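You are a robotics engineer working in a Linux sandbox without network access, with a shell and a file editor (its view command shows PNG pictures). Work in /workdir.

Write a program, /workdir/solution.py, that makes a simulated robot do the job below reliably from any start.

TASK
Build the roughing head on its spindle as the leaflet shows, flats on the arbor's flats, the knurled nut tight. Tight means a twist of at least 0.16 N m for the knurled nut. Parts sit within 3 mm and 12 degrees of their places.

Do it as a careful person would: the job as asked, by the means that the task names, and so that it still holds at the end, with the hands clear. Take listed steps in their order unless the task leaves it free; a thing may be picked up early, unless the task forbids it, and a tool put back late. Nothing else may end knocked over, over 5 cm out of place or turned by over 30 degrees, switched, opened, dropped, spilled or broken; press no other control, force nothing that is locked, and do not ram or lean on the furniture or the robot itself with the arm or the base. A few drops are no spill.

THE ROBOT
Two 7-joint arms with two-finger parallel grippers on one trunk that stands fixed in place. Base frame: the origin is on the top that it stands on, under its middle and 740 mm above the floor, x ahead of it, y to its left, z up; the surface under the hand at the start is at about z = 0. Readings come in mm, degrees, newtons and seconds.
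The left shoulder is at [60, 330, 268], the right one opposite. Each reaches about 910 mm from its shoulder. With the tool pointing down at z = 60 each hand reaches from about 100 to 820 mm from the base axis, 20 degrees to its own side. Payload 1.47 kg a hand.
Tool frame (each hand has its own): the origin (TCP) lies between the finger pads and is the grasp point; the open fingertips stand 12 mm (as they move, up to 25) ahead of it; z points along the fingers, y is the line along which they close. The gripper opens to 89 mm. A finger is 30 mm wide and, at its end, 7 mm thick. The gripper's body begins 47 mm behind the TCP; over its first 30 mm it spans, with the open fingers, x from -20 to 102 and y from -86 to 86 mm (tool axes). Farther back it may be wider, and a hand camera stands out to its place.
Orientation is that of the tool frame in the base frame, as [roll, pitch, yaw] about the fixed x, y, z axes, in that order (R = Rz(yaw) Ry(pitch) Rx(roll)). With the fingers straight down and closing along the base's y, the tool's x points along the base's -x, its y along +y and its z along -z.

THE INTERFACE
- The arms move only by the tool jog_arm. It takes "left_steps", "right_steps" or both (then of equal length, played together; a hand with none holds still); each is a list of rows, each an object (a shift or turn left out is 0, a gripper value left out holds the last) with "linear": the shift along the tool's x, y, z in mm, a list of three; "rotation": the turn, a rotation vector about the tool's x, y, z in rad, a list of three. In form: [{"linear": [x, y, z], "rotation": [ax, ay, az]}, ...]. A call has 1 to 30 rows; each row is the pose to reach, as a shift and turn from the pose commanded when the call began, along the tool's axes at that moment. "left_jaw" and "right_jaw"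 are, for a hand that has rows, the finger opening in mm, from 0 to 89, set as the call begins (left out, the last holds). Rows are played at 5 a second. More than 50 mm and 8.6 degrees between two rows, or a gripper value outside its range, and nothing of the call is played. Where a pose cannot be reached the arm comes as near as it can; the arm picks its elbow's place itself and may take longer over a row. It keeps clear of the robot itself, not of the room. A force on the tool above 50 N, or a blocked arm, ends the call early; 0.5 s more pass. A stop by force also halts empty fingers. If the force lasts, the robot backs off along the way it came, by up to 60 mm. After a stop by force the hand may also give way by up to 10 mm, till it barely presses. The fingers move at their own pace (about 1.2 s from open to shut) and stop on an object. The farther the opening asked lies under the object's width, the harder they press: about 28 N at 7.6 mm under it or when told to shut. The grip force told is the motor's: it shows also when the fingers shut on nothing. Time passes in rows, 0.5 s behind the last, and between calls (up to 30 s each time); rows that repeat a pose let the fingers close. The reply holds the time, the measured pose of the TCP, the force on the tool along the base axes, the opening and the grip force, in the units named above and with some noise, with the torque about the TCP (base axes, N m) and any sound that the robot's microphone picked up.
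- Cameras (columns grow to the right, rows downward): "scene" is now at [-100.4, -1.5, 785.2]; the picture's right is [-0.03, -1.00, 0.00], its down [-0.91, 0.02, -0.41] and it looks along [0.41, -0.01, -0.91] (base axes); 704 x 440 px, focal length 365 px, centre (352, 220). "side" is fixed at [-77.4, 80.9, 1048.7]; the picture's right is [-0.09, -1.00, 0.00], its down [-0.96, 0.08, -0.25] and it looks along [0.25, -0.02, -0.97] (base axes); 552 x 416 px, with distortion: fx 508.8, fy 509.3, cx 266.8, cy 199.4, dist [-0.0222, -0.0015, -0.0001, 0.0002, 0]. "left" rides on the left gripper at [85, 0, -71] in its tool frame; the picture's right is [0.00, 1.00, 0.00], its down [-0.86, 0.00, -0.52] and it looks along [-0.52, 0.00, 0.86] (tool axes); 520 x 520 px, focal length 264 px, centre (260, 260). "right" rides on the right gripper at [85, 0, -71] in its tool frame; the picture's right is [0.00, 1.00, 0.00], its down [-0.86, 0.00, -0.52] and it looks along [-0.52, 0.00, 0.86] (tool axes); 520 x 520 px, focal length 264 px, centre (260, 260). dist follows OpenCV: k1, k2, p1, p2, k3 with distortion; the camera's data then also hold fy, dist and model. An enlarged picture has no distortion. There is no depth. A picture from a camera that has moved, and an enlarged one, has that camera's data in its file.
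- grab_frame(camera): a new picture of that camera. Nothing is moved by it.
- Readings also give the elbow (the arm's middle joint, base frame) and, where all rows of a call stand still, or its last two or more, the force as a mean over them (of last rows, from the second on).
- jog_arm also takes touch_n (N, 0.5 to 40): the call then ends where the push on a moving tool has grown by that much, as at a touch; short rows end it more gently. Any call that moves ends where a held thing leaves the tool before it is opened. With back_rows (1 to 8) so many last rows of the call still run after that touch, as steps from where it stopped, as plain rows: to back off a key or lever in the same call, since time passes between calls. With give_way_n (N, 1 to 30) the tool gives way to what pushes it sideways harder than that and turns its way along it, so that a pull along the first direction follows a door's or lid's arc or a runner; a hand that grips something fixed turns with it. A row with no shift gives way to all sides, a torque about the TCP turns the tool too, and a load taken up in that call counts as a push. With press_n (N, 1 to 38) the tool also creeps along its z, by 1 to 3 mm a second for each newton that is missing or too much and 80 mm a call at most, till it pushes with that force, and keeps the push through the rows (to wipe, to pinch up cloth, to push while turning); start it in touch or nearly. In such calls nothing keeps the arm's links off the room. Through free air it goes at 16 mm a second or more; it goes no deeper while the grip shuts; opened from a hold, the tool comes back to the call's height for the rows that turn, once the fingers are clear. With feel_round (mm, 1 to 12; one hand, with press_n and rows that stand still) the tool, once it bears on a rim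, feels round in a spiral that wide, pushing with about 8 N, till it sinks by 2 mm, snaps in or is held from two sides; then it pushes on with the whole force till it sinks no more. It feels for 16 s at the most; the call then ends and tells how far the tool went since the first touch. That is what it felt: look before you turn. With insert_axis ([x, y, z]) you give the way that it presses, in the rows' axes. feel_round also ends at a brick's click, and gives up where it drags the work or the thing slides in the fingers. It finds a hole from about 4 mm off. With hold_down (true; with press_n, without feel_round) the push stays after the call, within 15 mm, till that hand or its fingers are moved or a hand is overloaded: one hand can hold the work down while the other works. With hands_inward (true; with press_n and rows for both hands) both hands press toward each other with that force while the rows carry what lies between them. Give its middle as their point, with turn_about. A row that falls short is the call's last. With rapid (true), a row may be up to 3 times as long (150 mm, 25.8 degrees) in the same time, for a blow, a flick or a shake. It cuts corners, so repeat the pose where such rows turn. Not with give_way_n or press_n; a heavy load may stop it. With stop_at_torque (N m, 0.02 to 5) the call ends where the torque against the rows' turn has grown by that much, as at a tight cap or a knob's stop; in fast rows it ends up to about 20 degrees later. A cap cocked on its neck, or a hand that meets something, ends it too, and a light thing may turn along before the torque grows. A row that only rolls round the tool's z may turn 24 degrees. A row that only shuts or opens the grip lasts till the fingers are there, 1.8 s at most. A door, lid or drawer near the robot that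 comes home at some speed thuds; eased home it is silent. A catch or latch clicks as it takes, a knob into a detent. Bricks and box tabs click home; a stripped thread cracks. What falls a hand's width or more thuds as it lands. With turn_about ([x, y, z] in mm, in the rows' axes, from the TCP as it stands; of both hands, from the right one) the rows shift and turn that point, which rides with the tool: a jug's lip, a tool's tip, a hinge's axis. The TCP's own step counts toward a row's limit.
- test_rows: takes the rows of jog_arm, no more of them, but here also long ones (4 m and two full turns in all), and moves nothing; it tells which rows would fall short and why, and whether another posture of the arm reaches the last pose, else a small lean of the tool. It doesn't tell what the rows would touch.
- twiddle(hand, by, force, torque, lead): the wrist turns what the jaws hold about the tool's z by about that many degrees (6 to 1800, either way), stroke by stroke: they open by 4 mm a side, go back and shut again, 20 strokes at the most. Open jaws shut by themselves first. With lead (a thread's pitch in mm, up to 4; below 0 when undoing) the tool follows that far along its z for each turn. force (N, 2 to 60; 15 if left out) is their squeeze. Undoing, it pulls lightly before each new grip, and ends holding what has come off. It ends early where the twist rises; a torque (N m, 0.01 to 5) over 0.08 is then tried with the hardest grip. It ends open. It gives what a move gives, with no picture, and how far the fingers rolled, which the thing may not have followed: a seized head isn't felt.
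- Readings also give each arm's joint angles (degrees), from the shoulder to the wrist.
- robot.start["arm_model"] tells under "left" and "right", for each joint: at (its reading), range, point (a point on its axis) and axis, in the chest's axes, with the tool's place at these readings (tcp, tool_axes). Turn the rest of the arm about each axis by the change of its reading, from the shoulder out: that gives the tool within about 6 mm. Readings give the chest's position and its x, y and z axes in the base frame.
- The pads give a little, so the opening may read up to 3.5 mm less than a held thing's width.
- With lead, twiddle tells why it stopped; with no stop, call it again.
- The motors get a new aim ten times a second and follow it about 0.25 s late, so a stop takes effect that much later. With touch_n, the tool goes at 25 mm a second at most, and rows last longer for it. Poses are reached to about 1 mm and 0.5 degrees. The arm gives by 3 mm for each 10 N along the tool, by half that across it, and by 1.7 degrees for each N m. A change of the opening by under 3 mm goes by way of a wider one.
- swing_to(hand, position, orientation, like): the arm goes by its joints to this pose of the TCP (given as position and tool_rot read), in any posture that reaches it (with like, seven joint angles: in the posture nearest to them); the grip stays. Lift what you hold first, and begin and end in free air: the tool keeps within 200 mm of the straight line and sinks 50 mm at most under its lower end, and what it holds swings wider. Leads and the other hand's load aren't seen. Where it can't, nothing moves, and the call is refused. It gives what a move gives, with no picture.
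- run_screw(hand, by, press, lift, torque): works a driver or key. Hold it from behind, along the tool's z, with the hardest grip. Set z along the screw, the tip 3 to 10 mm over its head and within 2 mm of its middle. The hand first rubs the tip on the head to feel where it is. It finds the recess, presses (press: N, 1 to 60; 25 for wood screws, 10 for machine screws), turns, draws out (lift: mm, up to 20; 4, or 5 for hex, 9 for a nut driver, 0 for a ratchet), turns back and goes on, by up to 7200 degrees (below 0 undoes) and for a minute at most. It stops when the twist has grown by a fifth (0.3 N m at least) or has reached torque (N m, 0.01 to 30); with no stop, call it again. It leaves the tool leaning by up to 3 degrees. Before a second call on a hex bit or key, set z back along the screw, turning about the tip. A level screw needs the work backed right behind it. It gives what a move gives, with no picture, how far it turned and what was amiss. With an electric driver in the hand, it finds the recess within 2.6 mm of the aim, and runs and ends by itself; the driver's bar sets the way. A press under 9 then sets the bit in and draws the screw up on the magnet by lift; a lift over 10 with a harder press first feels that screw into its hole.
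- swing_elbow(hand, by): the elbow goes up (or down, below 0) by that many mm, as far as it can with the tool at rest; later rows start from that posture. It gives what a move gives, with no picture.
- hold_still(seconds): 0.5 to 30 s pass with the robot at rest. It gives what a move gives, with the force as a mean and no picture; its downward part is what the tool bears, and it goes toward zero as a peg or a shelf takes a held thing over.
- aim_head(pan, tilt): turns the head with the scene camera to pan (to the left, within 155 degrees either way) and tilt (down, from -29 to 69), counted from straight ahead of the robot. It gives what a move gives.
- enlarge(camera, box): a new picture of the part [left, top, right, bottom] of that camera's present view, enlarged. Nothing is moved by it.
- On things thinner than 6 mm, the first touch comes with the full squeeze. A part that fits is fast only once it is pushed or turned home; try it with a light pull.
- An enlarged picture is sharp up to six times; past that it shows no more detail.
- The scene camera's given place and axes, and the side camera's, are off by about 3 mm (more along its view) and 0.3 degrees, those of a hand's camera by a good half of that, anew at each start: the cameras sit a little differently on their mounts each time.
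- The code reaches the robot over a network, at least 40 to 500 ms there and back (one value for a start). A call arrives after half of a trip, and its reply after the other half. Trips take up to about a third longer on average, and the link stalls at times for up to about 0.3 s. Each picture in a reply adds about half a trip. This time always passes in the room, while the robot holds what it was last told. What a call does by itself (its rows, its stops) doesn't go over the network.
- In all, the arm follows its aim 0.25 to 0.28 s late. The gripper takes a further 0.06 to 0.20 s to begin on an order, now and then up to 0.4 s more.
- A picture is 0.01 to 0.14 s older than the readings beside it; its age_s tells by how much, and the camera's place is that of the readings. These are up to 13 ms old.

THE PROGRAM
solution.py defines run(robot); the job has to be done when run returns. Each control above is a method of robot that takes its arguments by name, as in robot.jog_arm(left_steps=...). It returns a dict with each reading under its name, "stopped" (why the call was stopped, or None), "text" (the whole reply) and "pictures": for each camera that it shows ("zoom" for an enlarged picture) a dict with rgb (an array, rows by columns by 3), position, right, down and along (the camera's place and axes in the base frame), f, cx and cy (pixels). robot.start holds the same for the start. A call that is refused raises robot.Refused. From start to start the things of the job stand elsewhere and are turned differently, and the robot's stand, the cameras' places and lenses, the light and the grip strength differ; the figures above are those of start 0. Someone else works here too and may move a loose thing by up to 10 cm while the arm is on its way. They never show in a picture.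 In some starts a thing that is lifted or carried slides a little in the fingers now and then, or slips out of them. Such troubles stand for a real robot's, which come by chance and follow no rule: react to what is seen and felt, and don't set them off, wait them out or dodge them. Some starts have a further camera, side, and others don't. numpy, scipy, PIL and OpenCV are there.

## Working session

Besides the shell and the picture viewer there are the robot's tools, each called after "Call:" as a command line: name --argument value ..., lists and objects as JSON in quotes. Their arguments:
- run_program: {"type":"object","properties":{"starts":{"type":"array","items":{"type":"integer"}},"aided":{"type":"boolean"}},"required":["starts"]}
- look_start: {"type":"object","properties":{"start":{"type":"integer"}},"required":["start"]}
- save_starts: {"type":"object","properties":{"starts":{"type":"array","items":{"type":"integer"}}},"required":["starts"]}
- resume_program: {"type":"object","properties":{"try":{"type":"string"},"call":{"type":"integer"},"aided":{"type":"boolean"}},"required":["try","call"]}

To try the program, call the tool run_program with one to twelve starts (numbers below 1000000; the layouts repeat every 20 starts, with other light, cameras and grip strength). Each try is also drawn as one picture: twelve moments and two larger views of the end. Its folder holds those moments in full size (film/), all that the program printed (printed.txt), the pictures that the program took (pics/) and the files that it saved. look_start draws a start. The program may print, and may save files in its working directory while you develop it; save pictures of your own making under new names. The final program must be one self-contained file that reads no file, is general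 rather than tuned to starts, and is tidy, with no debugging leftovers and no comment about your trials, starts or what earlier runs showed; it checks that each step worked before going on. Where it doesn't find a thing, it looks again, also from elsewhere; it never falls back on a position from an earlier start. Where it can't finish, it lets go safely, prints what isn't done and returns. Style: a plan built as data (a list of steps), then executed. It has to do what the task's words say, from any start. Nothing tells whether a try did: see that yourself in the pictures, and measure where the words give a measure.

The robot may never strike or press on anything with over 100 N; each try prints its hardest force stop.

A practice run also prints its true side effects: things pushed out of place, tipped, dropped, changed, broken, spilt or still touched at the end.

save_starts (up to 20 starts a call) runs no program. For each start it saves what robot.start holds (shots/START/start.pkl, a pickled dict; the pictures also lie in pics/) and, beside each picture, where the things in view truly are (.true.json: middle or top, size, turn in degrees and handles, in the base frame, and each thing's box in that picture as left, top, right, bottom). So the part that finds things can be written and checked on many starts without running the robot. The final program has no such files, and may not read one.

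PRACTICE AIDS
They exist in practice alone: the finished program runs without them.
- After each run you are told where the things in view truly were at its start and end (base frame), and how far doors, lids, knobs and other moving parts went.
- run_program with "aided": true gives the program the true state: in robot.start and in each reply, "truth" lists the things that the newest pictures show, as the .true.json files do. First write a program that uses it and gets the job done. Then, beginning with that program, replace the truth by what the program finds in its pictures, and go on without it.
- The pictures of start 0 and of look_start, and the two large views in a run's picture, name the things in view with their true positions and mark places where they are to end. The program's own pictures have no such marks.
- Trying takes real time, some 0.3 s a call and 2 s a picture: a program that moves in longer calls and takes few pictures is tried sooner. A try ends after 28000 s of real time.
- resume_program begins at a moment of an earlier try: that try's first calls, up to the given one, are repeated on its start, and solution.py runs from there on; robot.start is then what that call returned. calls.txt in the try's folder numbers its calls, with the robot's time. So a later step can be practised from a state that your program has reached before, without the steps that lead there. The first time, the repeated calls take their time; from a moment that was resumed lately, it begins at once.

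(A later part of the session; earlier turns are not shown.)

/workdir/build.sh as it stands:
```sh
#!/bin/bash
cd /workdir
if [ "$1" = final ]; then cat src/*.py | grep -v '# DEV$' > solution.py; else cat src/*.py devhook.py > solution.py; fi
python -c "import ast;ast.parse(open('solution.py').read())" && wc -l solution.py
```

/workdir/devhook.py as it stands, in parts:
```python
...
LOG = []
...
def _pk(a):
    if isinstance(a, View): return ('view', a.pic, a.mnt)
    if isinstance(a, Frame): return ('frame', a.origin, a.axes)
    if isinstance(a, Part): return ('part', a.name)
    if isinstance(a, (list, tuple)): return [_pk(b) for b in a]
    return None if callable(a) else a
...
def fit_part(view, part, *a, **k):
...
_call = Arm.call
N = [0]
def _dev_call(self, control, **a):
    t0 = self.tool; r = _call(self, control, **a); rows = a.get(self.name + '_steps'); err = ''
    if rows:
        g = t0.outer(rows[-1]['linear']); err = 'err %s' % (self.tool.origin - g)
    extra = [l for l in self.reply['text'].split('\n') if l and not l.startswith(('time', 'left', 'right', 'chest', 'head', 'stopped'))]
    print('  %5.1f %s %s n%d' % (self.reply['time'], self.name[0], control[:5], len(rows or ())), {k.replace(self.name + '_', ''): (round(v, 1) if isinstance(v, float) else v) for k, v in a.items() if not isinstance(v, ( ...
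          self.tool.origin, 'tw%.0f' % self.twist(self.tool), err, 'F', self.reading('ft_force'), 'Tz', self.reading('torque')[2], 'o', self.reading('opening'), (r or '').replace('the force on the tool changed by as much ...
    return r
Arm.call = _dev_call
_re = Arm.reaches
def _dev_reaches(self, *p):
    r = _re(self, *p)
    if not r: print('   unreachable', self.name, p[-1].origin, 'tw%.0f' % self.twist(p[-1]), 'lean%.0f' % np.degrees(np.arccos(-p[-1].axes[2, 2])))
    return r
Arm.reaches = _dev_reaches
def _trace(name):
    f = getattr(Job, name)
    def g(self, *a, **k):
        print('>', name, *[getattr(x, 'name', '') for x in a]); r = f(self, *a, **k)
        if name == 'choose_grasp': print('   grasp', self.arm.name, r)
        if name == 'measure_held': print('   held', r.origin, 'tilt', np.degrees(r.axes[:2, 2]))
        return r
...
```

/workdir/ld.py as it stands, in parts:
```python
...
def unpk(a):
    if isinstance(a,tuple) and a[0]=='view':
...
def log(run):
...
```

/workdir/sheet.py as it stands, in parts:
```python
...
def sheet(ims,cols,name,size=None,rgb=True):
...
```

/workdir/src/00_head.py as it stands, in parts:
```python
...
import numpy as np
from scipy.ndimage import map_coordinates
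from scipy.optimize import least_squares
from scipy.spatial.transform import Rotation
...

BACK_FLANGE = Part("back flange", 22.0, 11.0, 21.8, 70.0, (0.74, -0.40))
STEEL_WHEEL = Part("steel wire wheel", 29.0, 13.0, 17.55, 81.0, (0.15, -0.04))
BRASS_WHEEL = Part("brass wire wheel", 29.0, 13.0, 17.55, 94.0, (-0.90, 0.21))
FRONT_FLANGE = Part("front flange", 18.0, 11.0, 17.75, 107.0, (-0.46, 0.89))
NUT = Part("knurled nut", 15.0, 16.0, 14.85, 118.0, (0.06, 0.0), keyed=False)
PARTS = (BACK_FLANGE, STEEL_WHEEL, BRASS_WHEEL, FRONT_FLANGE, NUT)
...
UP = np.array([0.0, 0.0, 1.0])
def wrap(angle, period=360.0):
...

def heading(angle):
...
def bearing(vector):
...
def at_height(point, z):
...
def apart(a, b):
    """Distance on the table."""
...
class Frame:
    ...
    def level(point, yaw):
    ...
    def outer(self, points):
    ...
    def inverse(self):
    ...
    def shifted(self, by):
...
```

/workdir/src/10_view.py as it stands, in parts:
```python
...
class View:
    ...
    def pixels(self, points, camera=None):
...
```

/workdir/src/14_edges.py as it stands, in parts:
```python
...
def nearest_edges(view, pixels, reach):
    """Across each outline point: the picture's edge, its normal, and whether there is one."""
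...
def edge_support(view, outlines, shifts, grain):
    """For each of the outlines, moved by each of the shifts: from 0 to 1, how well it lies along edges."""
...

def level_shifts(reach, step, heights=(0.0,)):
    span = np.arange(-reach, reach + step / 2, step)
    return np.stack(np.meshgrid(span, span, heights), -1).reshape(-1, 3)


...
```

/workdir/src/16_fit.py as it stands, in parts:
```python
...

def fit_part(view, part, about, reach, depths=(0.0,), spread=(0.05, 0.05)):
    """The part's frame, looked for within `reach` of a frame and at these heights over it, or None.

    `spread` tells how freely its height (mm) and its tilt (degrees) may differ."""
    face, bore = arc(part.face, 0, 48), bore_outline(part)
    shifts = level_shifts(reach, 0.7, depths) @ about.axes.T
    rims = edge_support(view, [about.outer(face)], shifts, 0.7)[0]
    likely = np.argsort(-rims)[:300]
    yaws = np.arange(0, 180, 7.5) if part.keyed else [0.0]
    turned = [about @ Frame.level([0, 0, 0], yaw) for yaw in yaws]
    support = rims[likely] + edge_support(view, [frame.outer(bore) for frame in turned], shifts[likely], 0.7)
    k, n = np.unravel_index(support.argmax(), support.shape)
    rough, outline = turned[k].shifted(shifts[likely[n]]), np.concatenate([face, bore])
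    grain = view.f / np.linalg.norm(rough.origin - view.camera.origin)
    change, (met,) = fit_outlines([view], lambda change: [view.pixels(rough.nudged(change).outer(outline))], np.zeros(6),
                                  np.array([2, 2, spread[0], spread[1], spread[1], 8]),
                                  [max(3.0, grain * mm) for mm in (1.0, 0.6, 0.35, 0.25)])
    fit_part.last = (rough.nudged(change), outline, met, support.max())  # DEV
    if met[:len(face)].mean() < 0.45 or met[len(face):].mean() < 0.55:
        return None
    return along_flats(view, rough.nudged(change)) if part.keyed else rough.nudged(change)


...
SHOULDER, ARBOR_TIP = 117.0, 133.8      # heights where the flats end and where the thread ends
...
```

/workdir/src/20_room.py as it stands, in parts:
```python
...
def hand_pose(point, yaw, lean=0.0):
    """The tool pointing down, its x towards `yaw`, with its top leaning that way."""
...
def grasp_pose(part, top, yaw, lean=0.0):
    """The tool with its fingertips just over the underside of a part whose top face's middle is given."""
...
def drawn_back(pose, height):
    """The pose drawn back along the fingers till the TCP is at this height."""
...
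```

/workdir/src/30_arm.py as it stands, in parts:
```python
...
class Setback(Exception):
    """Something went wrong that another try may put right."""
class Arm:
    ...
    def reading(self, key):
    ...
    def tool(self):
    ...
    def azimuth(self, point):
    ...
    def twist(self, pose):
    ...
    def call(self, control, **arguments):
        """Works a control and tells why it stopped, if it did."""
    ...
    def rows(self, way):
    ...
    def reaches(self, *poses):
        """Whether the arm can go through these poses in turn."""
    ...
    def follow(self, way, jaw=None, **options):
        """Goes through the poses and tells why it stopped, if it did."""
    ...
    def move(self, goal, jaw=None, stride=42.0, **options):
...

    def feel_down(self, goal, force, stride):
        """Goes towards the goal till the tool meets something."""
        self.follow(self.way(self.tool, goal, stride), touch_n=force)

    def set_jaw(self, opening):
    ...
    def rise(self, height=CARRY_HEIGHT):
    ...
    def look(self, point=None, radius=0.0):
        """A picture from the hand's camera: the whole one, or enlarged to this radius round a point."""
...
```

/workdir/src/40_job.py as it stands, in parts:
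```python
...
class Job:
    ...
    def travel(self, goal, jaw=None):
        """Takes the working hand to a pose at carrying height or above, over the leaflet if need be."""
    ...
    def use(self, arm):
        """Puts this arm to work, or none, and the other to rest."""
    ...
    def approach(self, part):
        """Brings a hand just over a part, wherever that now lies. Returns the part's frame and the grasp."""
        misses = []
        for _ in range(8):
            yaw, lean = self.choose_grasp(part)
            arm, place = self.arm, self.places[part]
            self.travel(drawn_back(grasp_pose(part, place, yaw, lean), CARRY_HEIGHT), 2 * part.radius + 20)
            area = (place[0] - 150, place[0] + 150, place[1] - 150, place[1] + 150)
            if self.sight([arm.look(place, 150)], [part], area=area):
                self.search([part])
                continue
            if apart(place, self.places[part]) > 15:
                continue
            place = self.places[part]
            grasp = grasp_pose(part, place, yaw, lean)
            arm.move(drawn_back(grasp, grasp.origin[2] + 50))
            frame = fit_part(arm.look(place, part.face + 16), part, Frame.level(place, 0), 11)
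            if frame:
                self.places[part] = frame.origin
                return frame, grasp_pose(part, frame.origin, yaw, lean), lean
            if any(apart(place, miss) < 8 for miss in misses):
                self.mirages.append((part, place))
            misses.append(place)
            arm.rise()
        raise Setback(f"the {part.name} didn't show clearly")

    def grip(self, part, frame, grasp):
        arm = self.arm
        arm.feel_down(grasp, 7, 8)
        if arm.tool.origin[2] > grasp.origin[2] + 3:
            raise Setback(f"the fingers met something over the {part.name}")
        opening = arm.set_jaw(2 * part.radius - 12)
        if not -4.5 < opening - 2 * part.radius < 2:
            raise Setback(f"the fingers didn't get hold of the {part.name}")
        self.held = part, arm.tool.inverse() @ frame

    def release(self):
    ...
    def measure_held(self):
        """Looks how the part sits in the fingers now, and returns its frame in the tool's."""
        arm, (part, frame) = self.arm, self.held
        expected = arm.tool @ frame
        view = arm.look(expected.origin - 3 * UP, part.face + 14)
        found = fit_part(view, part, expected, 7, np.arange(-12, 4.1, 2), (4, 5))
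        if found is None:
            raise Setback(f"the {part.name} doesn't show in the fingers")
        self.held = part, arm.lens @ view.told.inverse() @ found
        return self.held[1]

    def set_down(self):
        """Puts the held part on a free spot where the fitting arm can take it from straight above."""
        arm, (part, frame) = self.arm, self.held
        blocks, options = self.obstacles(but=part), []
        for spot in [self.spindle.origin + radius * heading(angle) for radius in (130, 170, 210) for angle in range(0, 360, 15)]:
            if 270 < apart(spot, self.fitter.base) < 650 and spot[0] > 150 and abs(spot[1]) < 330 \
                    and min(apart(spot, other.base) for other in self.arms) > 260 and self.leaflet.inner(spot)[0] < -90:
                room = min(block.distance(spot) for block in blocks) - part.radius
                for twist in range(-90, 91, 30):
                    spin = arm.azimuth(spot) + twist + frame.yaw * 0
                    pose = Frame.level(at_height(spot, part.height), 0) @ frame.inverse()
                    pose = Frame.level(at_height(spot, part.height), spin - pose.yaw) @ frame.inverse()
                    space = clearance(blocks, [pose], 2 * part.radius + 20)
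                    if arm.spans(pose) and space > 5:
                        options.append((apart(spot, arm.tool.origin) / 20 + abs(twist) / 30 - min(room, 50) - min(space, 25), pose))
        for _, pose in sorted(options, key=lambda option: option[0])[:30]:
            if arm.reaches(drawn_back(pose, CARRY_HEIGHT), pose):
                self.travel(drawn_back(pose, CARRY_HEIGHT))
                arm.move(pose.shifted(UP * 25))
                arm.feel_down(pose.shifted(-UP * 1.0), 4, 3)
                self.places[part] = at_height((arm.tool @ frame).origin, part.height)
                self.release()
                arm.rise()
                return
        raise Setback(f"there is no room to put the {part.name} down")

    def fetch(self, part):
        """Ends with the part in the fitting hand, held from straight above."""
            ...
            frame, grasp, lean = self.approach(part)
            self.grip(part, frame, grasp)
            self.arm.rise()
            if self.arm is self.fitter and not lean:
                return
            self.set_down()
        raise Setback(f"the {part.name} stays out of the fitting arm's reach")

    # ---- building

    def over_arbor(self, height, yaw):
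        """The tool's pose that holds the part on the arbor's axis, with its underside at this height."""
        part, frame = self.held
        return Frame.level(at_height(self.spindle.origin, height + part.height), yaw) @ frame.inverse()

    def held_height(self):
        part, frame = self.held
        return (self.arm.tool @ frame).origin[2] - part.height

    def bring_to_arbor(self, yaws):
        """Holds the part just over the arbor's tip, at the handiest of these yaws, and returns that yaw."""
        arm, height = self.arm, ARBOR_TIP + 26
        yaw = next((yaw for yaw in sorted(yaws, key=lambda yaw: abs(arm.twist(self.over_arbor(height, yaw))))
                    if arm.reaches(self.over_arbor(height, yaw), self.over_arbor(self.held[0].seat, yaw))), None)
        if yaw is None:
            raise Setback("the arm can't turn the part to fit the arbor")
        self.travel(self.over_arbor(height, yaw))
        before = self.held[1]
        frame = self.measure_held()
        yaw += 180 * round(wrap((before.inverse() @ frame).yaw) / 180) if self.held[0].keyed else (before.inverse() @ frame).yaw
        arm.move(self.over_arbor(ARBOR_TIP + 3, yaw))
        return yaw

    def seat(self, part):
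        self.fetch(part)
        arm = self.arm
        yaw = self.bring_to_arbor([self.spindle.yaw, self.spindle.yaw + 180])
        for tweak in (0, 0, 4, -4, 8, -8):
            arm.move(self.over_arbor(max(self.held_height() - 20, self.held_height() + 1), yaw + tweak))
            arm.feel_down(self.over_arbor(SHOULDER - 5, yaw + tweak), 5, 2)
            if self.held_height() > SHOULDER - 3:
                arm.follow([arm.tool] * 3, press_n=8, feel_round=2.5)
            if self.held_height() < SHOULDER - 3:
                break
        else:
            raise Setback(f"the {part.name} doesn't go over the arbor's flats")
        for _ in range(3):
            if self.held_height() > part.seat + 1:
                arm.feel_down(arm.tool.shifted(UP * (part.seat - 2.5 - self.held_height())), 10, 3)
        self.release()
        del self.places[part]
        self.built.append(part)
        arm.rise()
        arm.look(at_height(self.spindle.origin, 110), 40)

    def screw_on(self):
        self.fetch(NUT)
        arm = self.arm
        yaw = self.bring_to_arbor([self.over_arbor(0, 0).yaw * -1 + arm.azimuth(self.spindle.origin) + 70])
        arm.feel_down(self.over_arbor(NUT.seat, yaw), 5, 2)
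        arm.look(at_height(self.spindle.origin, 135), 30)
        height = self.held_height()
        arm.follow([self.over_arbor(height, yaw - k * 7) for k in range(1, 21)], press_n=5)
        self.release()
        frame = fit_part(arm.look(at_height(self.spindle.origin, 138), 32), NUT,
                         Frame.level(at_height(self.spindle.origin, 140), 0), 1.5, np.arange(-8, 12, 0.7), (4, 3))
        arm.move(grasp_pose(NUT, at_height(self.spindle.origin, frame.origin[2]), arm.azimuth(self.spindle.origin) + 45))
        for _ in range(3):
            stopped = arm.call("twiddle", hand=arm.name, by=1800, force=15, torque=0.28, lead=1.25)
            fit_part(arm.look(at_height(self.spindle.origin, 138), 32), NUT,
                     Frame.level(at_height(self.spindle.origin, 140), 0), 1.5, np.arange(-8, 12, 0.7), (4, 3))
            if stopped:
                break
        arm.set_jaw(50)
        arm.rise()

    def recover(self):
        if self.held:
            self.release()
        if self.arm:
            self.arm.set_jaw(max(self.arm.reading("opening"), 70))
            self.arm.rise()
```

View /workdir/v/a.png

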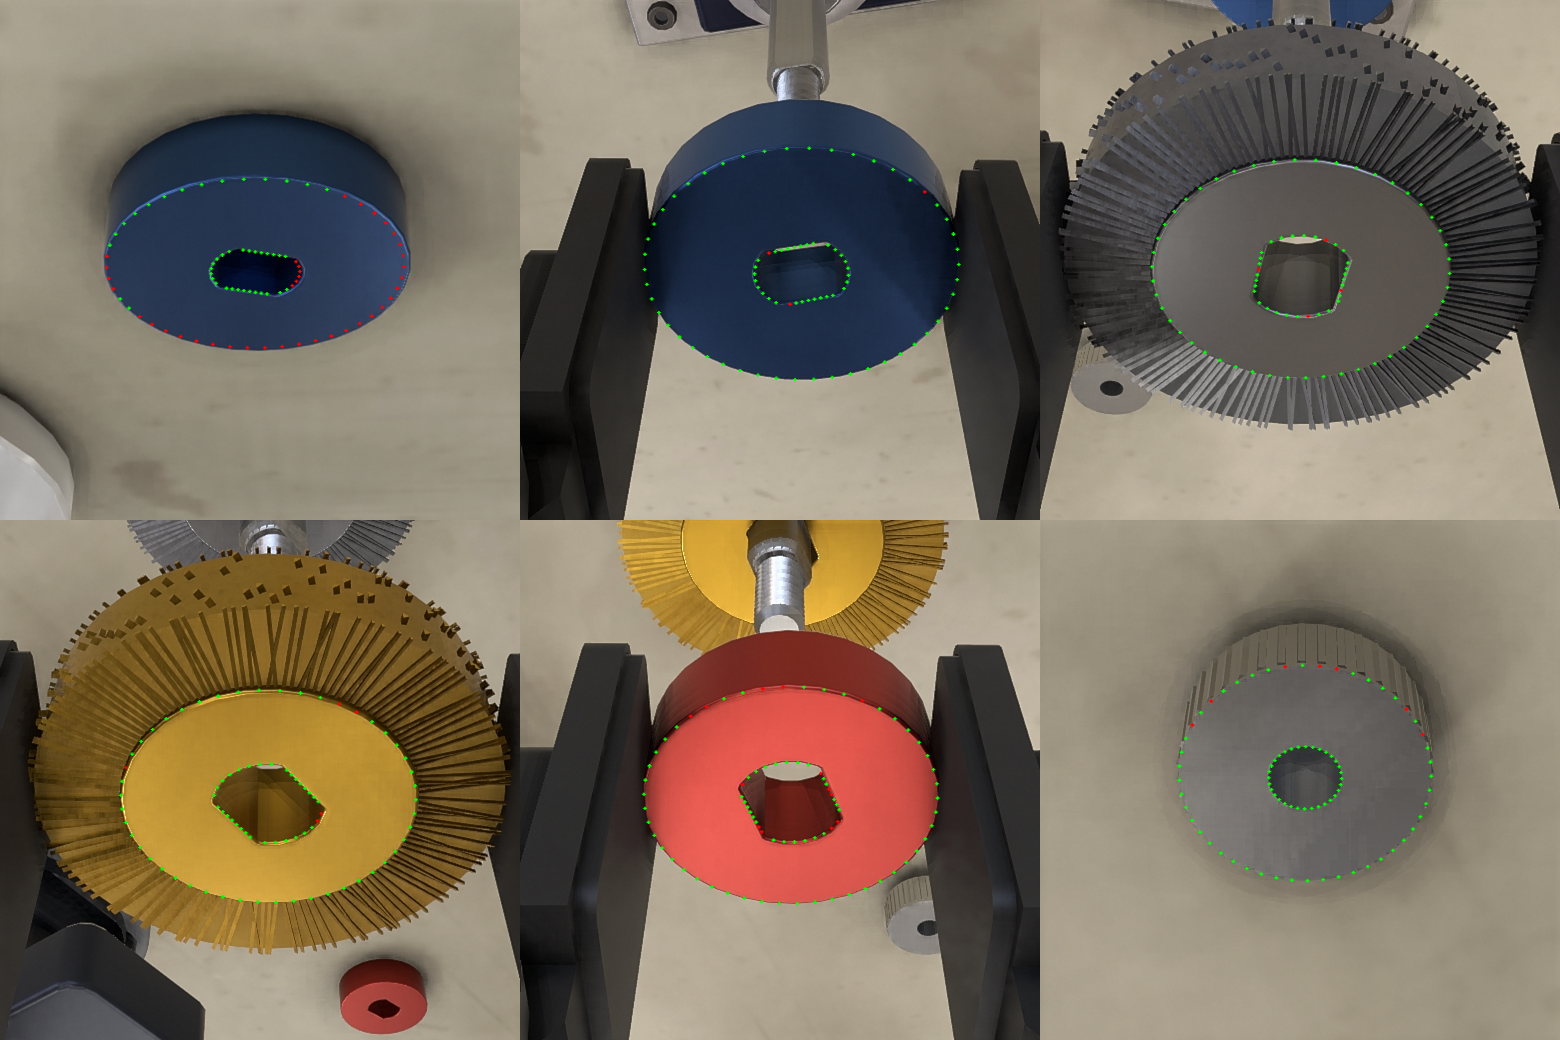

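Call:
resume_program --try "012_start0" --call 181

```text
start 0: the program ran to its end; ended at 281 s after 3 calls; force stops 4, the hardest at 58 N; side effects: none; picture: runs/013_start0/film.png
truly, at the start (base frame, mm): back flange middle [139.0, 224.0, 6.0], turned -109.0 degrees; steel wire wheel middle [299.0, 47.0, 7.0], turned -162.0 degrees; brass wire wheel middle [275.0, 293.0, 7.0], turned -64.0 degrees; front flange middle [51.0, -160.0, 6.0], turned 101.0 degrees; knurled nut middle [166.0, -123.0, 8.0], turned 132.0 degrees; leaflet middle [497.0, 119.0, 133.0], turned -91.0 degrees
truly, at the end (base frame, mm): back flange middle [190.0, 100.0, 76.0], turned -88.0 degrees; steel wire wheel middle [190.0, 100.0, 88.0], turned -83.0 degrees; brass wire wheel middle [257.0, 291.0, 7.0], turned -68.0 degrees; front flange middle [235.0, -64.0, 6.0], turned 76.0 degrees; knurled nut middle [166.0, -123.0, 8.0], turned 132.0 degrees; parts bin middle [500.0, -350.0, 35.0], turned -87.0 degrees; leaflet middle [497.0, 119.0, 133.0], turned -91.0 degrees
.3, 533.0]
right_position: [235.0, -186.1, 24.8]
right_tool_rot: [-176.9, -1.7, 66.6]
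right_ft_force: [-1.5, 0.2, 2.8]
right_torque: [-0.04, -0.04, -0.06]
right_opening: 49.9
right_gripper_force: 0.0
right_joint angles: [13.3, -21.0, 34.7, 175.9, 37.1, 25.9, -54.6]
right_elbow: [-9.4, -315.3, 560.0]
right joints allow a turn about the tool's z of: [10.0, -190.0]
chest position: [-0.1, -0.1, 268.0]
chest axes: [[1.0, 0.0, 0.0], [0.0, 1.0, 0.0], [0.0, 0.0, 1.0]]
head pan, tilt: [-1.4, 65.8]
stops so far: 4, the hardest at 58 N
stopped in row 3 (right hand): the force on the tool passed its limit at 50 N (the readings are from after the stop); the commanded pose is now the measured one
time: 279.6
left_position: [214.2, 511.9, 501.4]
left_tool_rot: [-179.8, 0.0, 49.9]
left_ft_force: [1.1, -0.4, 0.8]
left_torque: [0.0, 0.0, 0.0]
left_opening: 51.6
left_gripper_force: 0.1
left_joint angles: [-20.5, -36.0, -13.7, 100.1, -9.1, 114.9, 14.4]
left_elbow: [-67.4, 296.3, 533.0]
right_position: [235.8, -186.2, 24.9]
right_tool_rot: [-177.0, -1.7, 66.6]
right_ft_force: [-0.1, -2.4, 3.1]
right_torque: [-0.06, -0.07, -0.03]
right_opening: 49.9
right_gripper_force: 0.9
right_joint angles: [13.3, -20.9, 34.6, 175.9, 37.0, 25.6, -54.7]
right_elbow: [-7.9, -316.7, 555.0]
right joints allow a turn about the tool's z of: [10.0, -190.0]
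chest position: [-0.1, -0.1, 268.0]
chest axes: [[1.0, 0.0, 0.0], [0.0, 1.0, 0.0], [0.0, 0.0, 1.0]]
head pan, tilt: [-1.4, 65.8]
stops so far: 4, the hardest at 58 N
stopped in row 2 (right hand): the force on the tool changed by as much as was asked; the commanded pose now lies on the row's line, as far along as the tool got
every row is in reach
time: 281.0
left_position: [214.3, 511.8, 501.4]
left_tool_rot: [-179.8, 0.0, 49.9]
left_ft_force: [0.4, -1.0, -1.1]
left_torque: [-0.02, -0.01, -0.04]
left_opening: 51.6
left_gripper_force: 0.1
left_joint angles: [-20.5, -36.0, -13.7, 100.1, -9.1, 114.9, 14.4]
left_elbow: [-67.4, 296.3, 533.0]
right_position: [235.7, -185.1, 26.7]
right_tool_rot: [-177.0, -1.7, 66.6]
right_ft_force: [-0.7, 0.2, 1.0]
right_torque: [-0.02, 0.0, 0.02]
right_opening: 49.9
right_gripper_force: 0.1
right_joint angles: [13.3, -21.6, 34.6, 175.8, 36.9, 26.4, -54.3]
right_elbow: [-12.9, -317.6, 556.8]
right joints allow a turn about the tool's z of: [10.0, -190.0]
chest position: [-0.1, -0.1, 268.0]
chest axes: [[1.0, 0.0, 0.0], [0.0, 1.0, 0.0], [0.0, 0.0, 1.0]]
head pan, tilt: [-1.4, 65.8]
stops so far: 4, the hardest at 58 N
```

```bash
cd /workdir; cat > t7.py <<'E'
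from ld import *
import ld
L=log(12); ims=[]
for k,dz in ((9,1.2),(12,.1),(17,.5),(22,1.6),(8,0),(11,0),(16,0),(21,0),(24,0)):
    a=unpk(L[k][1]); v,part=a[:2]; G=unpk(L[k][3]); los=G.origin-v.camera.origin; G=G.shifted(los*dz/los[2]); G=Frame.level(G.origin,G.yaw)
    o=arc(part.face,0,24); P=v.pixels(G.outer(o)); e,n,f=nearest_edges(v,P,6); grain=v.f/np.linalg.norm(los)
    # unrolled rim
    ang=np.arange(360)+bearing(v.camera.origin-G.origin)-G.yaw; rr=np.arange(-1.5,1.5,.025)+part.face
    im=cv2.remap(v.rgb,v.pixels(G.outer(rr[:,None,None]*heading(ang)[None])).astype(np.float32),None,cv2.INTER_CUBIC)
    im=cv2.resize(np.clip(im*(240./im.max()),0,255).astype(np.uint8),(1080,120)); im[60,::6]=(0,255,0); im[-2:]=255; ims.append(im)
sheet(ims,1,'a')
E
python t7.py
```

```text
(no output)
```

View /workdir/v/a.png

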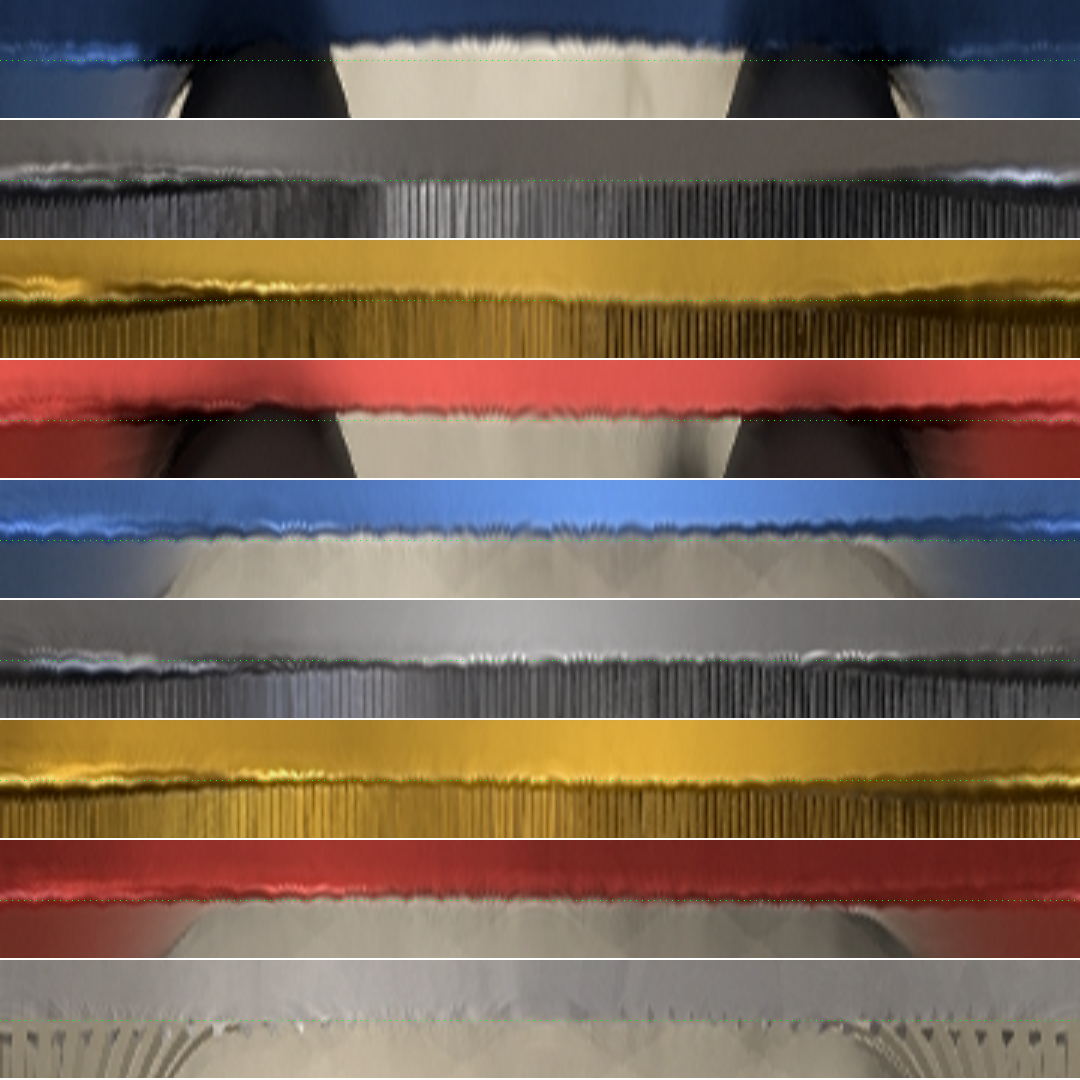

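```bash
cd /workdir; python - <<'E'
s=open('src/00_head.py').read()
s=s.replace("22.0, 11.0, 21.8","22.0, 11.0, 21.55").replace("18.0, 11.0, 17.75","18.0, 11.0, 17.55").replace("13.0, 17.55","13.0, 17.5").replace("15.0, 16.0, 14.85","15.0, 16.0, 14.8").replace("from scipy.ndimage import map_coordinates\n","")
open('src/00_head.py','w').write(s)
s=open('src/16_fit.py').read()
s=s.replace('''depths=(0.0,), spread=(0.05, 0.05)):
    """The part's frame, looked for within `reach` of a frame and at these heights over it, or None.

    `spread` tells how freely its height (mm) and its tilt (degrees) may differ."""''','''heights=(0.0,)):
    """The part's frame, looked for within `reach` of a frame and at these heights over it, or None."""''').replace("level_shifts(reach, 0.7, depths)","level_shifts(reach, 0.7, heights)").replace("np.array([2, 2, spread[0], spread[1], spread[1], 8])","np.array([2, 2, 3, 3, 3, 8])")
s+='''

def height_on_arbor(view, part, spindle):
    """How high the underside of this part is on the arbor, or None if its top face doesn't show there."""
    towards = bearing(view.camera.origin - spindle.origin)
    heights = np.arange(part.seat - 4, ARBOR_TIP + 2, 0.25)
    rim = arc(part.face, part.height, 60, towards - 155, towards + 155, spindle.origin)
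    support = edge_support(view, [rim], UP * heights[:, None], 0.5)[0]
    height_on_arbor.last = heights[support.argmax()], support.max(), support[np.abs(heights - heights[support.argmax()]) > 3].max()  # DEV
    return heights[support.argmax()] if support.max() > 0.4 else None
'''
open('src/16_fit.py','w').write(s)

s=open('src/30_arm.py').read()
s=s.replace('''    def feel_down(''','''    def settle(self, goal):
        """Goes to the goal and takes out what is left of the error."""
        for _ in range(3):
            if np.linalg.norm(self.tool.origin - goal.origin) > 0.6:
                self.move(goal)

    def press(self, force, seconds, **options):
        return self.follow([self.tool] * int(5 * seconds), press_n=force, **options)

    def feel_down(''')
open('src/30_arm.py','w').write(s)

s=open('src/40_job.py').read()
s=s.replace('''            frame = fit_part(arm.look(place, part.face + 16), part, Frame.level(place, 0), 11)
            if frame:
''','''            view = arm.look(place, part.face + 16)
            frame = fit_part(view, part, Frame.level(place, 0), 11)
            if frame:
                ray = frame.origin - view.camera.origin
                if abs(frame.origin[2] - part.height) < 5:
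                    frame = Frame.level(frame.origin + ray * (part.height - frame.origin[2]) / ray[2], frame.yaw)
''')
s=s.replace('''        opening = arm.set_jaw(2 * part.radius - 12)''','''        arm.settle(grasp)
        opening = arm.set_jaw(2 * part.radius - 12)''')
s=s.replace("np.arange(-12, 4.1, 2), (4, 5))","np.arange(-12, 4.1, 2))")
s=s.replace('''                    spin = arm.azimuth(spot) + twist + frame.yaw * 0
                    pose = Frame.level(at_height(spot, part.height), 0) @ frame.inverse()
                    pose = Frame.level(at_height(spot, part.height), spin - pose.yaw) @ frame.inverse()
''','''                    pose = self.holding_at(spot, self.part_yaw(arm.azimuth(spot) + twist))
''')
a=s.index("    # ---- building")
s=s[:a]+'''    # ---- building

    def holding_at(self, place, yaw):
        """The tool's pose that holds the part level, with the middle of its underside at this place."""
        part, frame = self.held
        return Frame.level(place + UP * part.height, yaw) @ frame.inverse()

    def part_yaw(self, tool_yaw):
        return tool_yaw - self.held[1].inverse().yaw

    def over_arbor(self, height, yaw):
        return self.holding_at(self.spindle.origin + UP * height, yaw)

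    def held_height(self):
        part, frame = self.held
        return (self.arm.tool @ frame).origin[2] - part.height

    def bring_to_arbor(self):
        """Holds the part just over the arbor's tip, flats in line with the arbor's, and returns its yaw."""
        arm, part, height = self.arm, self.held[0], ARBOR_TIP + 26
        for _ in range(3):
            ahead = self.part_yaw(arm.azimuth(self.spindle.origin))
            yaws = [self.spindle.yaw, self.spindle.yaw + 180] if part.keyed else [ahead + 70, ahead + 40]
            yaw = next((yaw for yaw in sorted(yaws, key=lambda yaw: abs(wrap(yaw - ahead)) * part.keyed)
                        if arm.reaches(self.over_arbor(height, yaw), self.over_arbor(part.seat, yaw))), None)
            if yaw is None:
                break
            self.travel(self.over_arbor(height, yaw))
            frame = self.measure_held()
            if abs(frame.origin[0]) > 11 or frame.axes[2, 2] > -np.cos(np.radians(12)):
                raise Setback(f"the {part.name} has slid too far in the fingers")
            now = (arm.tool @ frame).yaw
            if abs(wrap(yaw - now, 180)) < 15:
                yaw = now + wrap(yaw - now, 180)
                arm.move(self.over_arbor(ARBOR_TIP + 4, yaw))
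                arm.settle(self.over_arbor(ARBOR_TIP + 3, yaw))
                return yaw
        raise Setback(f"the arm can't turn the {part.name} to fit the arbor")

    def look_at_arbor(self, part):
        """How high this part's underside is on the arbor, or None if it isn't on it."""
        self.use(self.fitter)
        arm, middle = self.arm, self.spindle.origin
        if apart(arm.tool.origin, middle) > 10:
            self.travel(hand_pose(middle + UP * CARRY_HEIGHT, arm.azimuth(middle)), 2 * part.radius + 16)
        arm.rise()
        return height_on_arbor(arm.look(middle + UP * (part.seat + part.height + ARBOR_TIP) / 2, 48), part, self.spindle)

    def slide_on(self, part):
        """Takes the held part over the shoulder where the flats begin and down to its seat."""
        arm, yaw = self.arm, self.bring_to_arbor()
        for tweak in (0, 0, 4, -4, 8, -8):
            if tweak:
                arm.move(self.over_arbor(self.held_height() + 3, yaw + tweak))
            arm.feel_down(self.over_arbor(SHOULDER - 6, yaw + tweak), 5, 2)
            if self.held_height() > SHOULDER - 4:
                arm.press(6, 1)
            if self.held_height() > SHOULDER - 4:
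                arm.press(8, 0.6, feel_round=3)
            if self.held_height() <= SHOULDER - 4:
                break
        else:
            raise Setback(f"the {part.name} doesn't go over the arbor's flats")
        for _ in range(3):
            if self.held_height() > part.seat + 1.5:
                arm.press(8, 1 + (self.held_height() - part.seat) / 16)
        self.release()

    def seat(self, part):
        self.fetch(part)
        self.slide_on(part)
        height = self.look_at_arbor(part)
        if height is None or abs(height - part.seat) > 2:
            raise Setback(f"the {part.name} isn't on its seat")
        del self.places[part]
        self.built.append(part)

    def screw_on(self):
        self.fetch(NUT)
        arm = self.arm
        yaw = self.bring_to_arbor()
        arm.feel_down(self.over_arbor(NUT.seat, yaw), 5, 2)
        arm.press(5, 1)
        print("nut at", self.held_height())
        arm.look(at_height(self.spindle.origin, 135), 30)
        height = self.held_height()
        arm.follow([self.over_arbor(height, yaw - k * 7) for k in range(1, 21)], press_n=5)
        print("nut at", self.held_height())
        self.release()
        height = self.look_at_arbor(NUT)
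        grasp = grasp_pose(NUT, at_height(self.spindle.origin, height + NUT.height), arm.azimuth(self.spindle.origin) + 45)
        arm.move(drawn_back(grasp, CARRY_HEIGHT))
        arm.move(grasp)
        arm.settle(grasp)
        for _ in range(3):
            stopped = arm.call("twiddle", hand=arm.name, by=1800, force=15, torque=0.28, lead=1.25)
            height_on_arbor(arm.look(at_height(self.spindle.origin, 138), 32), NUT, self.spindle)
            if stopped:
                break
        arm.set_jaw(50)
        self.look_at_arbor(NUT)

    def recover(self):
        """Frees the hand after a setback; a part that it still holds is put down on the table."""
        arm = self.arm
        if self.held:
            part, frame = self.held
            if arm.reading("opening") > 2 * part.radius - 6:
                arm.rise()
                self.set_down()
            else:
                self.held, self.places[part] = None, at_height(arm.tool.origin, part.height)
        elif arm:
            arm.set_jaw(min(arm.reading("opening") + 24, 89))
        if arm:
            arm.rise()
'''
open('src/40_job.py','w').write(s)

s=open('devhook.py').read()
a=s.index("def _dev_call"); b=s.index("Arm.call = _dev_call")
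s=s[:a]+'''def _dev_call(self, control, **a):
    t0 = self.tool; r = _call(self, control, **a); rows = a.get(self.name + '_steps'); err = ''
    if rows:
        e = self.tool.origin - t0.outer(rows[-1]['linear']); err = 'e%s' % e.round(1)
        if np.abs(e).max() > 6 and not r and 'press_n' not in a: err += ' JOINTS %s' % self.reading('joint angles')
    extra = [l for l in self.reply['text'].split('\\n') if l and not l.startswith(('time', 'left_', 'right_', 'chest', 'head p', 'stopped')) and 'joints allow' not in l]
    t = ' '.join(str(x) for x in ['%5.1f %s %s n%d' % (self.reply['time'], self.name[0], control[:5].replace('jog_a', ''), len(rows or ())), *['%s=%g' % (k.replace(self.name + '_', '')[:5], round(v, 2)) for k, v in a.items() if not isinstance(v, (list, str))],
          self.tool.origin.round(1), 'tw%.0f' % self.twist(self.tool), err, 'F%s' % np.round(self.reading('ft_force')).astype(int), 'T%.2f' % self.reading('torque')[2], 'o%.1f' % self.reading('opening'), (r or ''), *extra])
    for x, y in (("the force on the tool changed by as much as was asked; the commanded pose now lies on the row's line, as far along as the tool got", 'TOUCH'), ('; the commanded pose is now the measured one', ''), ('stopped in row', 'STOP'), (' (%s hand)' % self.name, ''), ('the %s tool went since the first touch' % self.name, 'went'), ('it sank and bears again, or is held from two sides', 'SANK')): t = t.replace(x, y)
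    print(' ', ' '.join(t.split()).replace('[ ', '['))
    return r
_ha = height_on_arbor
def height_on_arbor(*a):
    r = _ha(*a); LOG.append(('height', _pk(a), {}, r)); print('   HEIGHT#%d' % (len(LOG) - 1), a[1].name, r, np.array(height_on_arbor.last)); return r
'''+s[b:]
s=s.replace("if not r: print('   unreachable', self.name, p[-1].origin, 'tw%.0f' % self.twist(p[-1]), 'lean%.0f' % np.degrees(np.arccos(-p[-1].axes[2, 2])))","if not r: print('x%s%.0f/%.0f' % (self.name[0], self.twist(p[-1]), np.degrees(np.arccos(-p[-1].axes[2, 2]))), end=' ')")
s=s.replace("print('   grasp', self.arm.name, r)","print('   grasp', self.arm.name, 'yaw %.0f lean %d' % r, self.places[a[0]])").replace("print('>', name, *[getattr(x, 'name', '') for x in a]); r =","name in ('choose_grasp', 'measure_held') or print('>', name, *[getattr(x, 'name', '') for x in a]); before = self.held; r =").replace("print('   held', r.origin,","print('   held', r.origin, 'was', before[1].origin, 'dyaw %.1f' % wrap((before[1].inverse() @ r).yaw, 180),")
open('devhook.py','w').write(s)
E
./build.sh
```

```text
1151 solution.py
```

Call:
run_program --starts '[0,2]'

```text
start 0: the program ran to its end; ended at 497 s after 252 calls; force stops 0; side effects: none; picture: runs/014_start0/film.png
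truly, at the start (base frame, mm): back flange middle [139.0, 224.0, 6.0], turned -109.0 degrees; steel wire wheel middle [299.0, 47.0, 7.0], turned -162.0 degrees; brass wire wheel middle [275.0, 293.0, 7.0], turned -64.0 degrees; front flange middle [51.0, -160.0, 6.0], turned 101.0 degrees; knurled nut middle [166.0, -123.0, 8.0], turned 132.0 degrees; leaflet middle [497.0, 119.0, 133.0], turned -91.0 degrees
truly, at the end (base frame, mm): back flange middle [190.0, 100.0, 76.0], turned -89.0 degrees; steel wire wheel middle [190.0, 100.0, 88.0], turned -89.0 degrees; brass wire wheel middle [190.0, 100.0, 101.0], turned -91.0 degrees; front flange middle [190.0, 101.0, 113.0], turned 90.0 degrees; knurled nut middle [190.0, 100.0, 127.0], turned -149.0 degrees
 0.9 1.7] F[0 0 0] T0.00 o27.6
  310.4 r n13 [188.3 99.9 186.3] tw70 e[-0.9 -0.5 -1.6] F[-1 0 -1] T0.00 o27.6
   FIT#28 knurled nut [188.68 100.13 170.68] yaw 80.5 tilt [ 0.3  -0.15] met 0.81 1.00 sup 1.46 
   held [-0.32  0.45 15.63] was [-0.21  0.52 12.1 ] dyaw 0.1 tilt [-0.27 -0.12]
  311.6 r n1 [189.2 100.1 168.9] tw70 e[0.1 -0.5 -0.5] F[-1 0 -1] T-0.03 o27.6
  312.4 r n1 [189.4 99.1 168.2] tw70 e[0.3 -1.5 -0.2] F[0 -1 -1] T-0.03 o27.6
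  313.2 r n1 [188.1 101.7 168.7] tw70 e[-1. 1.1 0.3] F[0 0 0] T0.00 o27.6
  314.1 r n1 [189.8 100.8 168.4] tw70 e[0.7 0.2 -0. ] F[-1 0 0] T0.02 o27.6
  316.2 r n10 touch=5 [190. 99.8 158.2] tw70 e[0.9 -0.8 8.6] F[0 0 1] T-0.02 o27.6 STOP 8: TOUCH
  317.9 r n5 press=5 [190.1 99.9 158.2] tw70 e[0.1 0.1 0. ] F[0 -4 4] T0.04 o27.6
nut at 126.57148156467733
  322.6 r n20 press=5 [190. 100.1 157.7] tw-70 e[-0. -1. -0.5] F[-2 -6 6] T0.04 o27.6
nut at 126.07224497110744
  324.6 r n3 jaw=46 [190. 100.1 157.7] tw-70 e[0. 0. 0.] F[-1 0 0] T-0.04 o45.9
  325.4 r n1 [190.9 101.1 184. ] tw-70 e[0.7 1. -1. ] F[1 1 0] T-0.02 o45.9
   HEIGHT#29 knurled nut 126.5 [126.5    0.55   0.47]
  329.9 r n18 [189.9 102.3 184.7] tw45 e[0.2 1.6 -0.3] F[0 0 0] T0.02 o45.9
  330.8 r n1 [189.4 101.9 155.1] tw45 e[-0.3 1.2 0.5] F[1 0 0] T0.02 o45.9
  331.6 r n1 [189.5 99.8 153.9] tw45 e[-0.2 -0.9 -0.7] F[-1 0 1] T-0.01 o45.9
  332.4 r n1 [189.4 100. 155.2] tw45 e[-0.3 -0.7 0.6] F[0 0 0] T0.01 o45.9
  333.2 r n1 [189.7 101. 154.7] tw45 e[0. 0.3 0.1] F[0 -1 0] T0.00 o45.9
  398.9 r twidd n0 by=1800 force=15 torqu=0.28 lead=1.25 [189.7 100. 150.7] tw-155 F[0 0 0] T0.02 o45.2 fingers rolled: 1100.0 strokes: 7
   HEIGHT#30 knurled nut None [122.25   0.32   0.18]
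  462.1 r twidd n0 by=1800 force=15 torqu=0.28 lead=1.25 [190. 99.7 147.3] tw-145 F[0 0 0] T-0.02 o45.2 fingers rolled: 890.0 strokes: 6
   HEIGHT#31 knurled nut 119.25 [119.25   0.58   0.14]
  487.9 r twidd n0 by=1800 force=15 torqu=0.28 lead=1.25 [190. 100.3 146.8] tw26 F[0 0 0] T0.01 o45.2 the twist at the wrist rose to the torque asked for fingers rolled: 55.0 strokes: 2
   HEIGHT#32 knurled nut 119.75 [119.75   0.5    0.12]
  489.5 r n3 jaw=50 [190. 100.3 146.7] tw26 e[0. 0. -0.1] F[0 0 0] T0.05 o50.1
  490.3 r n1 [189.1 100.1 184.7] tw26 e[-0.9 0. -0.3] F[-1 0 0] T-0.01 o50.1
   HEIGHT#33 knurled nut 119.25 [119.25   0.44   0.14]
  496.0 r n24 [219. -484.7 484.8] tw0 e[3.6 1. 0.6] F[0 0 -1] T-0.02 o50.1
  496.8 r n1 [214.8 -514.9 500.7] tw0 e[0.6 -0.9 0.7] F[0 0 1] T0.03 o50.1
cpu 42.088972091

start 2: the program ran to its end; ended at 294 s after 173 calls; force stops 0; side effects: none; picture: runs/014_start2/film.png
truly, at the start (base frame, mm): back flange middle [373.0, -53.0, 6.0], turned -94.0 degrees; steel wire wheel middle [342.0, -282.0, 7.0], turned -32.0 degrees; brass wire wheel middle [164.0, -134.0, 7.0], turned 104.0 degrees; front flange middle [283.0, -492.0, 6.0], turned -8.0 degrees; knurled nut middle [386.0, -464.0, 8.0], turned -155.0 degrees; leaflet middle [570.0, -42.0, 133.0], turned -86.0 degrees; parts bin middle [600.0, -600.0, 35.0], turned -87.0 degrees
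truly, at the end (base frame, mm): back flange middle [290.0, -150.0, 76.0], turned -92.0 degrees; steel wire wheel middle [290.0, -150.0, 88.0], turned -92.0 degrees; brass wire wheel middle [290.0, -150.0, 101.0], turned 89.0 degrees; front flange middle [283.0, -492.0, 6.0], turned -8.0 degrees; knurled nut middle [386.0, -464.0, 8.0], turned -155.0 degrees
idn't show clearly
> recover
> seat brass wire wheel
   grasp right yaw 1 lean 20 [ 344. -160.   13.]
  223.6 r n13 jaw=78 [404.8 -157.2 185.3] tw-26 e[0.8 1.8 0.3] F[0 1 0] T0.01 o78.0
   SIGHT#34 brass 0.00 [ 200. -144.]
> search 
  227.0 r n13 [213.4 -516.1 498.9] tw0 e[-1. -2.2 -1.1] F[0 1 0] T0.04 o78.0
   SIGHT#35 brass 0.65 [ 342. -168.]
   grasp right yaw -0 lean 20 [ 342. -168.   13.]
  232.2 r n13 jaw=78 [401.4 -167.9 183.5] tw-25 e[-0.6 0.2 -1.5] F[0 1 1] T0.02 o78.0
   SIGHT#36 brass 0.00 [ 200. -138.]
> search 
  235.5 r n13 [211.2 -515.5 500. ] tw1 e[-3.2 -1.6 0. ] F[0 -1 0] T0.03 o78.0
   SIGHT#37 brass 0.55 [ 342. -170.]
   grasp right yaw -0 lean 20 [ 342. -170.   13.]
  242.1 r n13 jaw=78 [403.3 -170.2 184.1] tw-26 e[1.3 0.2 -0.9] F[0 -1 0] T0.02 o78.0
   SIGHT#38 brass 0.00 [ 198. -144.]
> search 
  246.0 r n12 [217.5 -515. 498.5] tw-0 e[3.1 -1.1 -1.5] F[0 0 0] T0.00 o78.0
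   SIGHT#39 brass 0.38 [ 344. -162.]
   grasp right yaw 1 lean 20 [ 344. -162.   13.]
  251.6 r n13 jaw=78 [403.2 -160.7 187.1] tw-26 e[-0.8 0.7 2.1] F[0 0 0] T-0.04 o78.0
   SIGHT#40 brass 0.00 [ 204. -140.]
> search 
  255.0 r n13 [213.7 -515.3 498.6] tw0 e[-0.7 -1.4 -1.4] F[1 0 -1] T0.02 o78.0
   SIGHT#41 brass 0.34 [ 340. -170.]
   grasp right yaw -0 lean 14 [ 340. -170.   13.]
  260.7 r n12 jaw=78 [380.2 -170. 183.8] tw-27 e[-1.1 0.2 -1.2] F[-1 1 1] T0.00 o78.0
   SIGHT#42 brass 0.00 [ 204. -130.]
> search 
  263.9 r n12 [215. -514.1 501.2] tw0 e[0.6 -0.2 1.2] F[1 0 0] T0.00 o78.0
   SIGHT#43 brass 0.53 [ 342. -168.]
   grasp right yaw -0 lean 20 [ 342. -168.   13.]
  270.5 r n13 jaw=78 [402.5 -167.8 186.2] tw-26 e[0.5 0.3 1.2] F[0 0 0] T-0.01 o78.0
   SIGHT#44 brass 0.00 [ 202. -138.]
> search 
  273.8 r n12 [211.3 -514. 500.6] tw0 e[-3.1 -0.1 0.6] F[1 -1 1] T-0.01 o78.0
   SIGHT#45 brass 0.58 [ 342. -166.]
   grasp right yaw 0 lean 20 [ 342. -166.   13.]
  279.6 r n13 jaw=78 [401.5 -164.7 181.6] tw-25 e[-0.5 1.1 -3.4] F[0 0 0] T-0.01 o78.0
   SIGHT#46 brass 0.00 [ 196. -146.]
> search 
  283.7 r n13 [212.4 -512.2 500.6] tw0 e[-2. 1.7 0.6] F[0 1 0] T-0.02 o78.0
   SIGHT#47 brass 0.33 [ 344. -162.]
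   grasp right yaw 1 lean 20 [ 344. -162.   13.]
  290.2 r n13 jaw=78 [405.6 -161.2 187.2] tw-26 e[1.6 0.2 2.2] F[1 0 0] T0.06 o78.0
   SIGHT#48 brass 0.00 [ 198. -150.]
> search 
  294.3 r n13 [215.6 -514.6 499. ] tw-0 e[1.2 -0.7 -1. ] F[1 0 0] T-0.01 o78.0
   SIGHT#49 brass 0.36 [ 342. -170.]
SETBACK the brass wire wheel didn't show clearly
> recover
cpu 65.219092988
```

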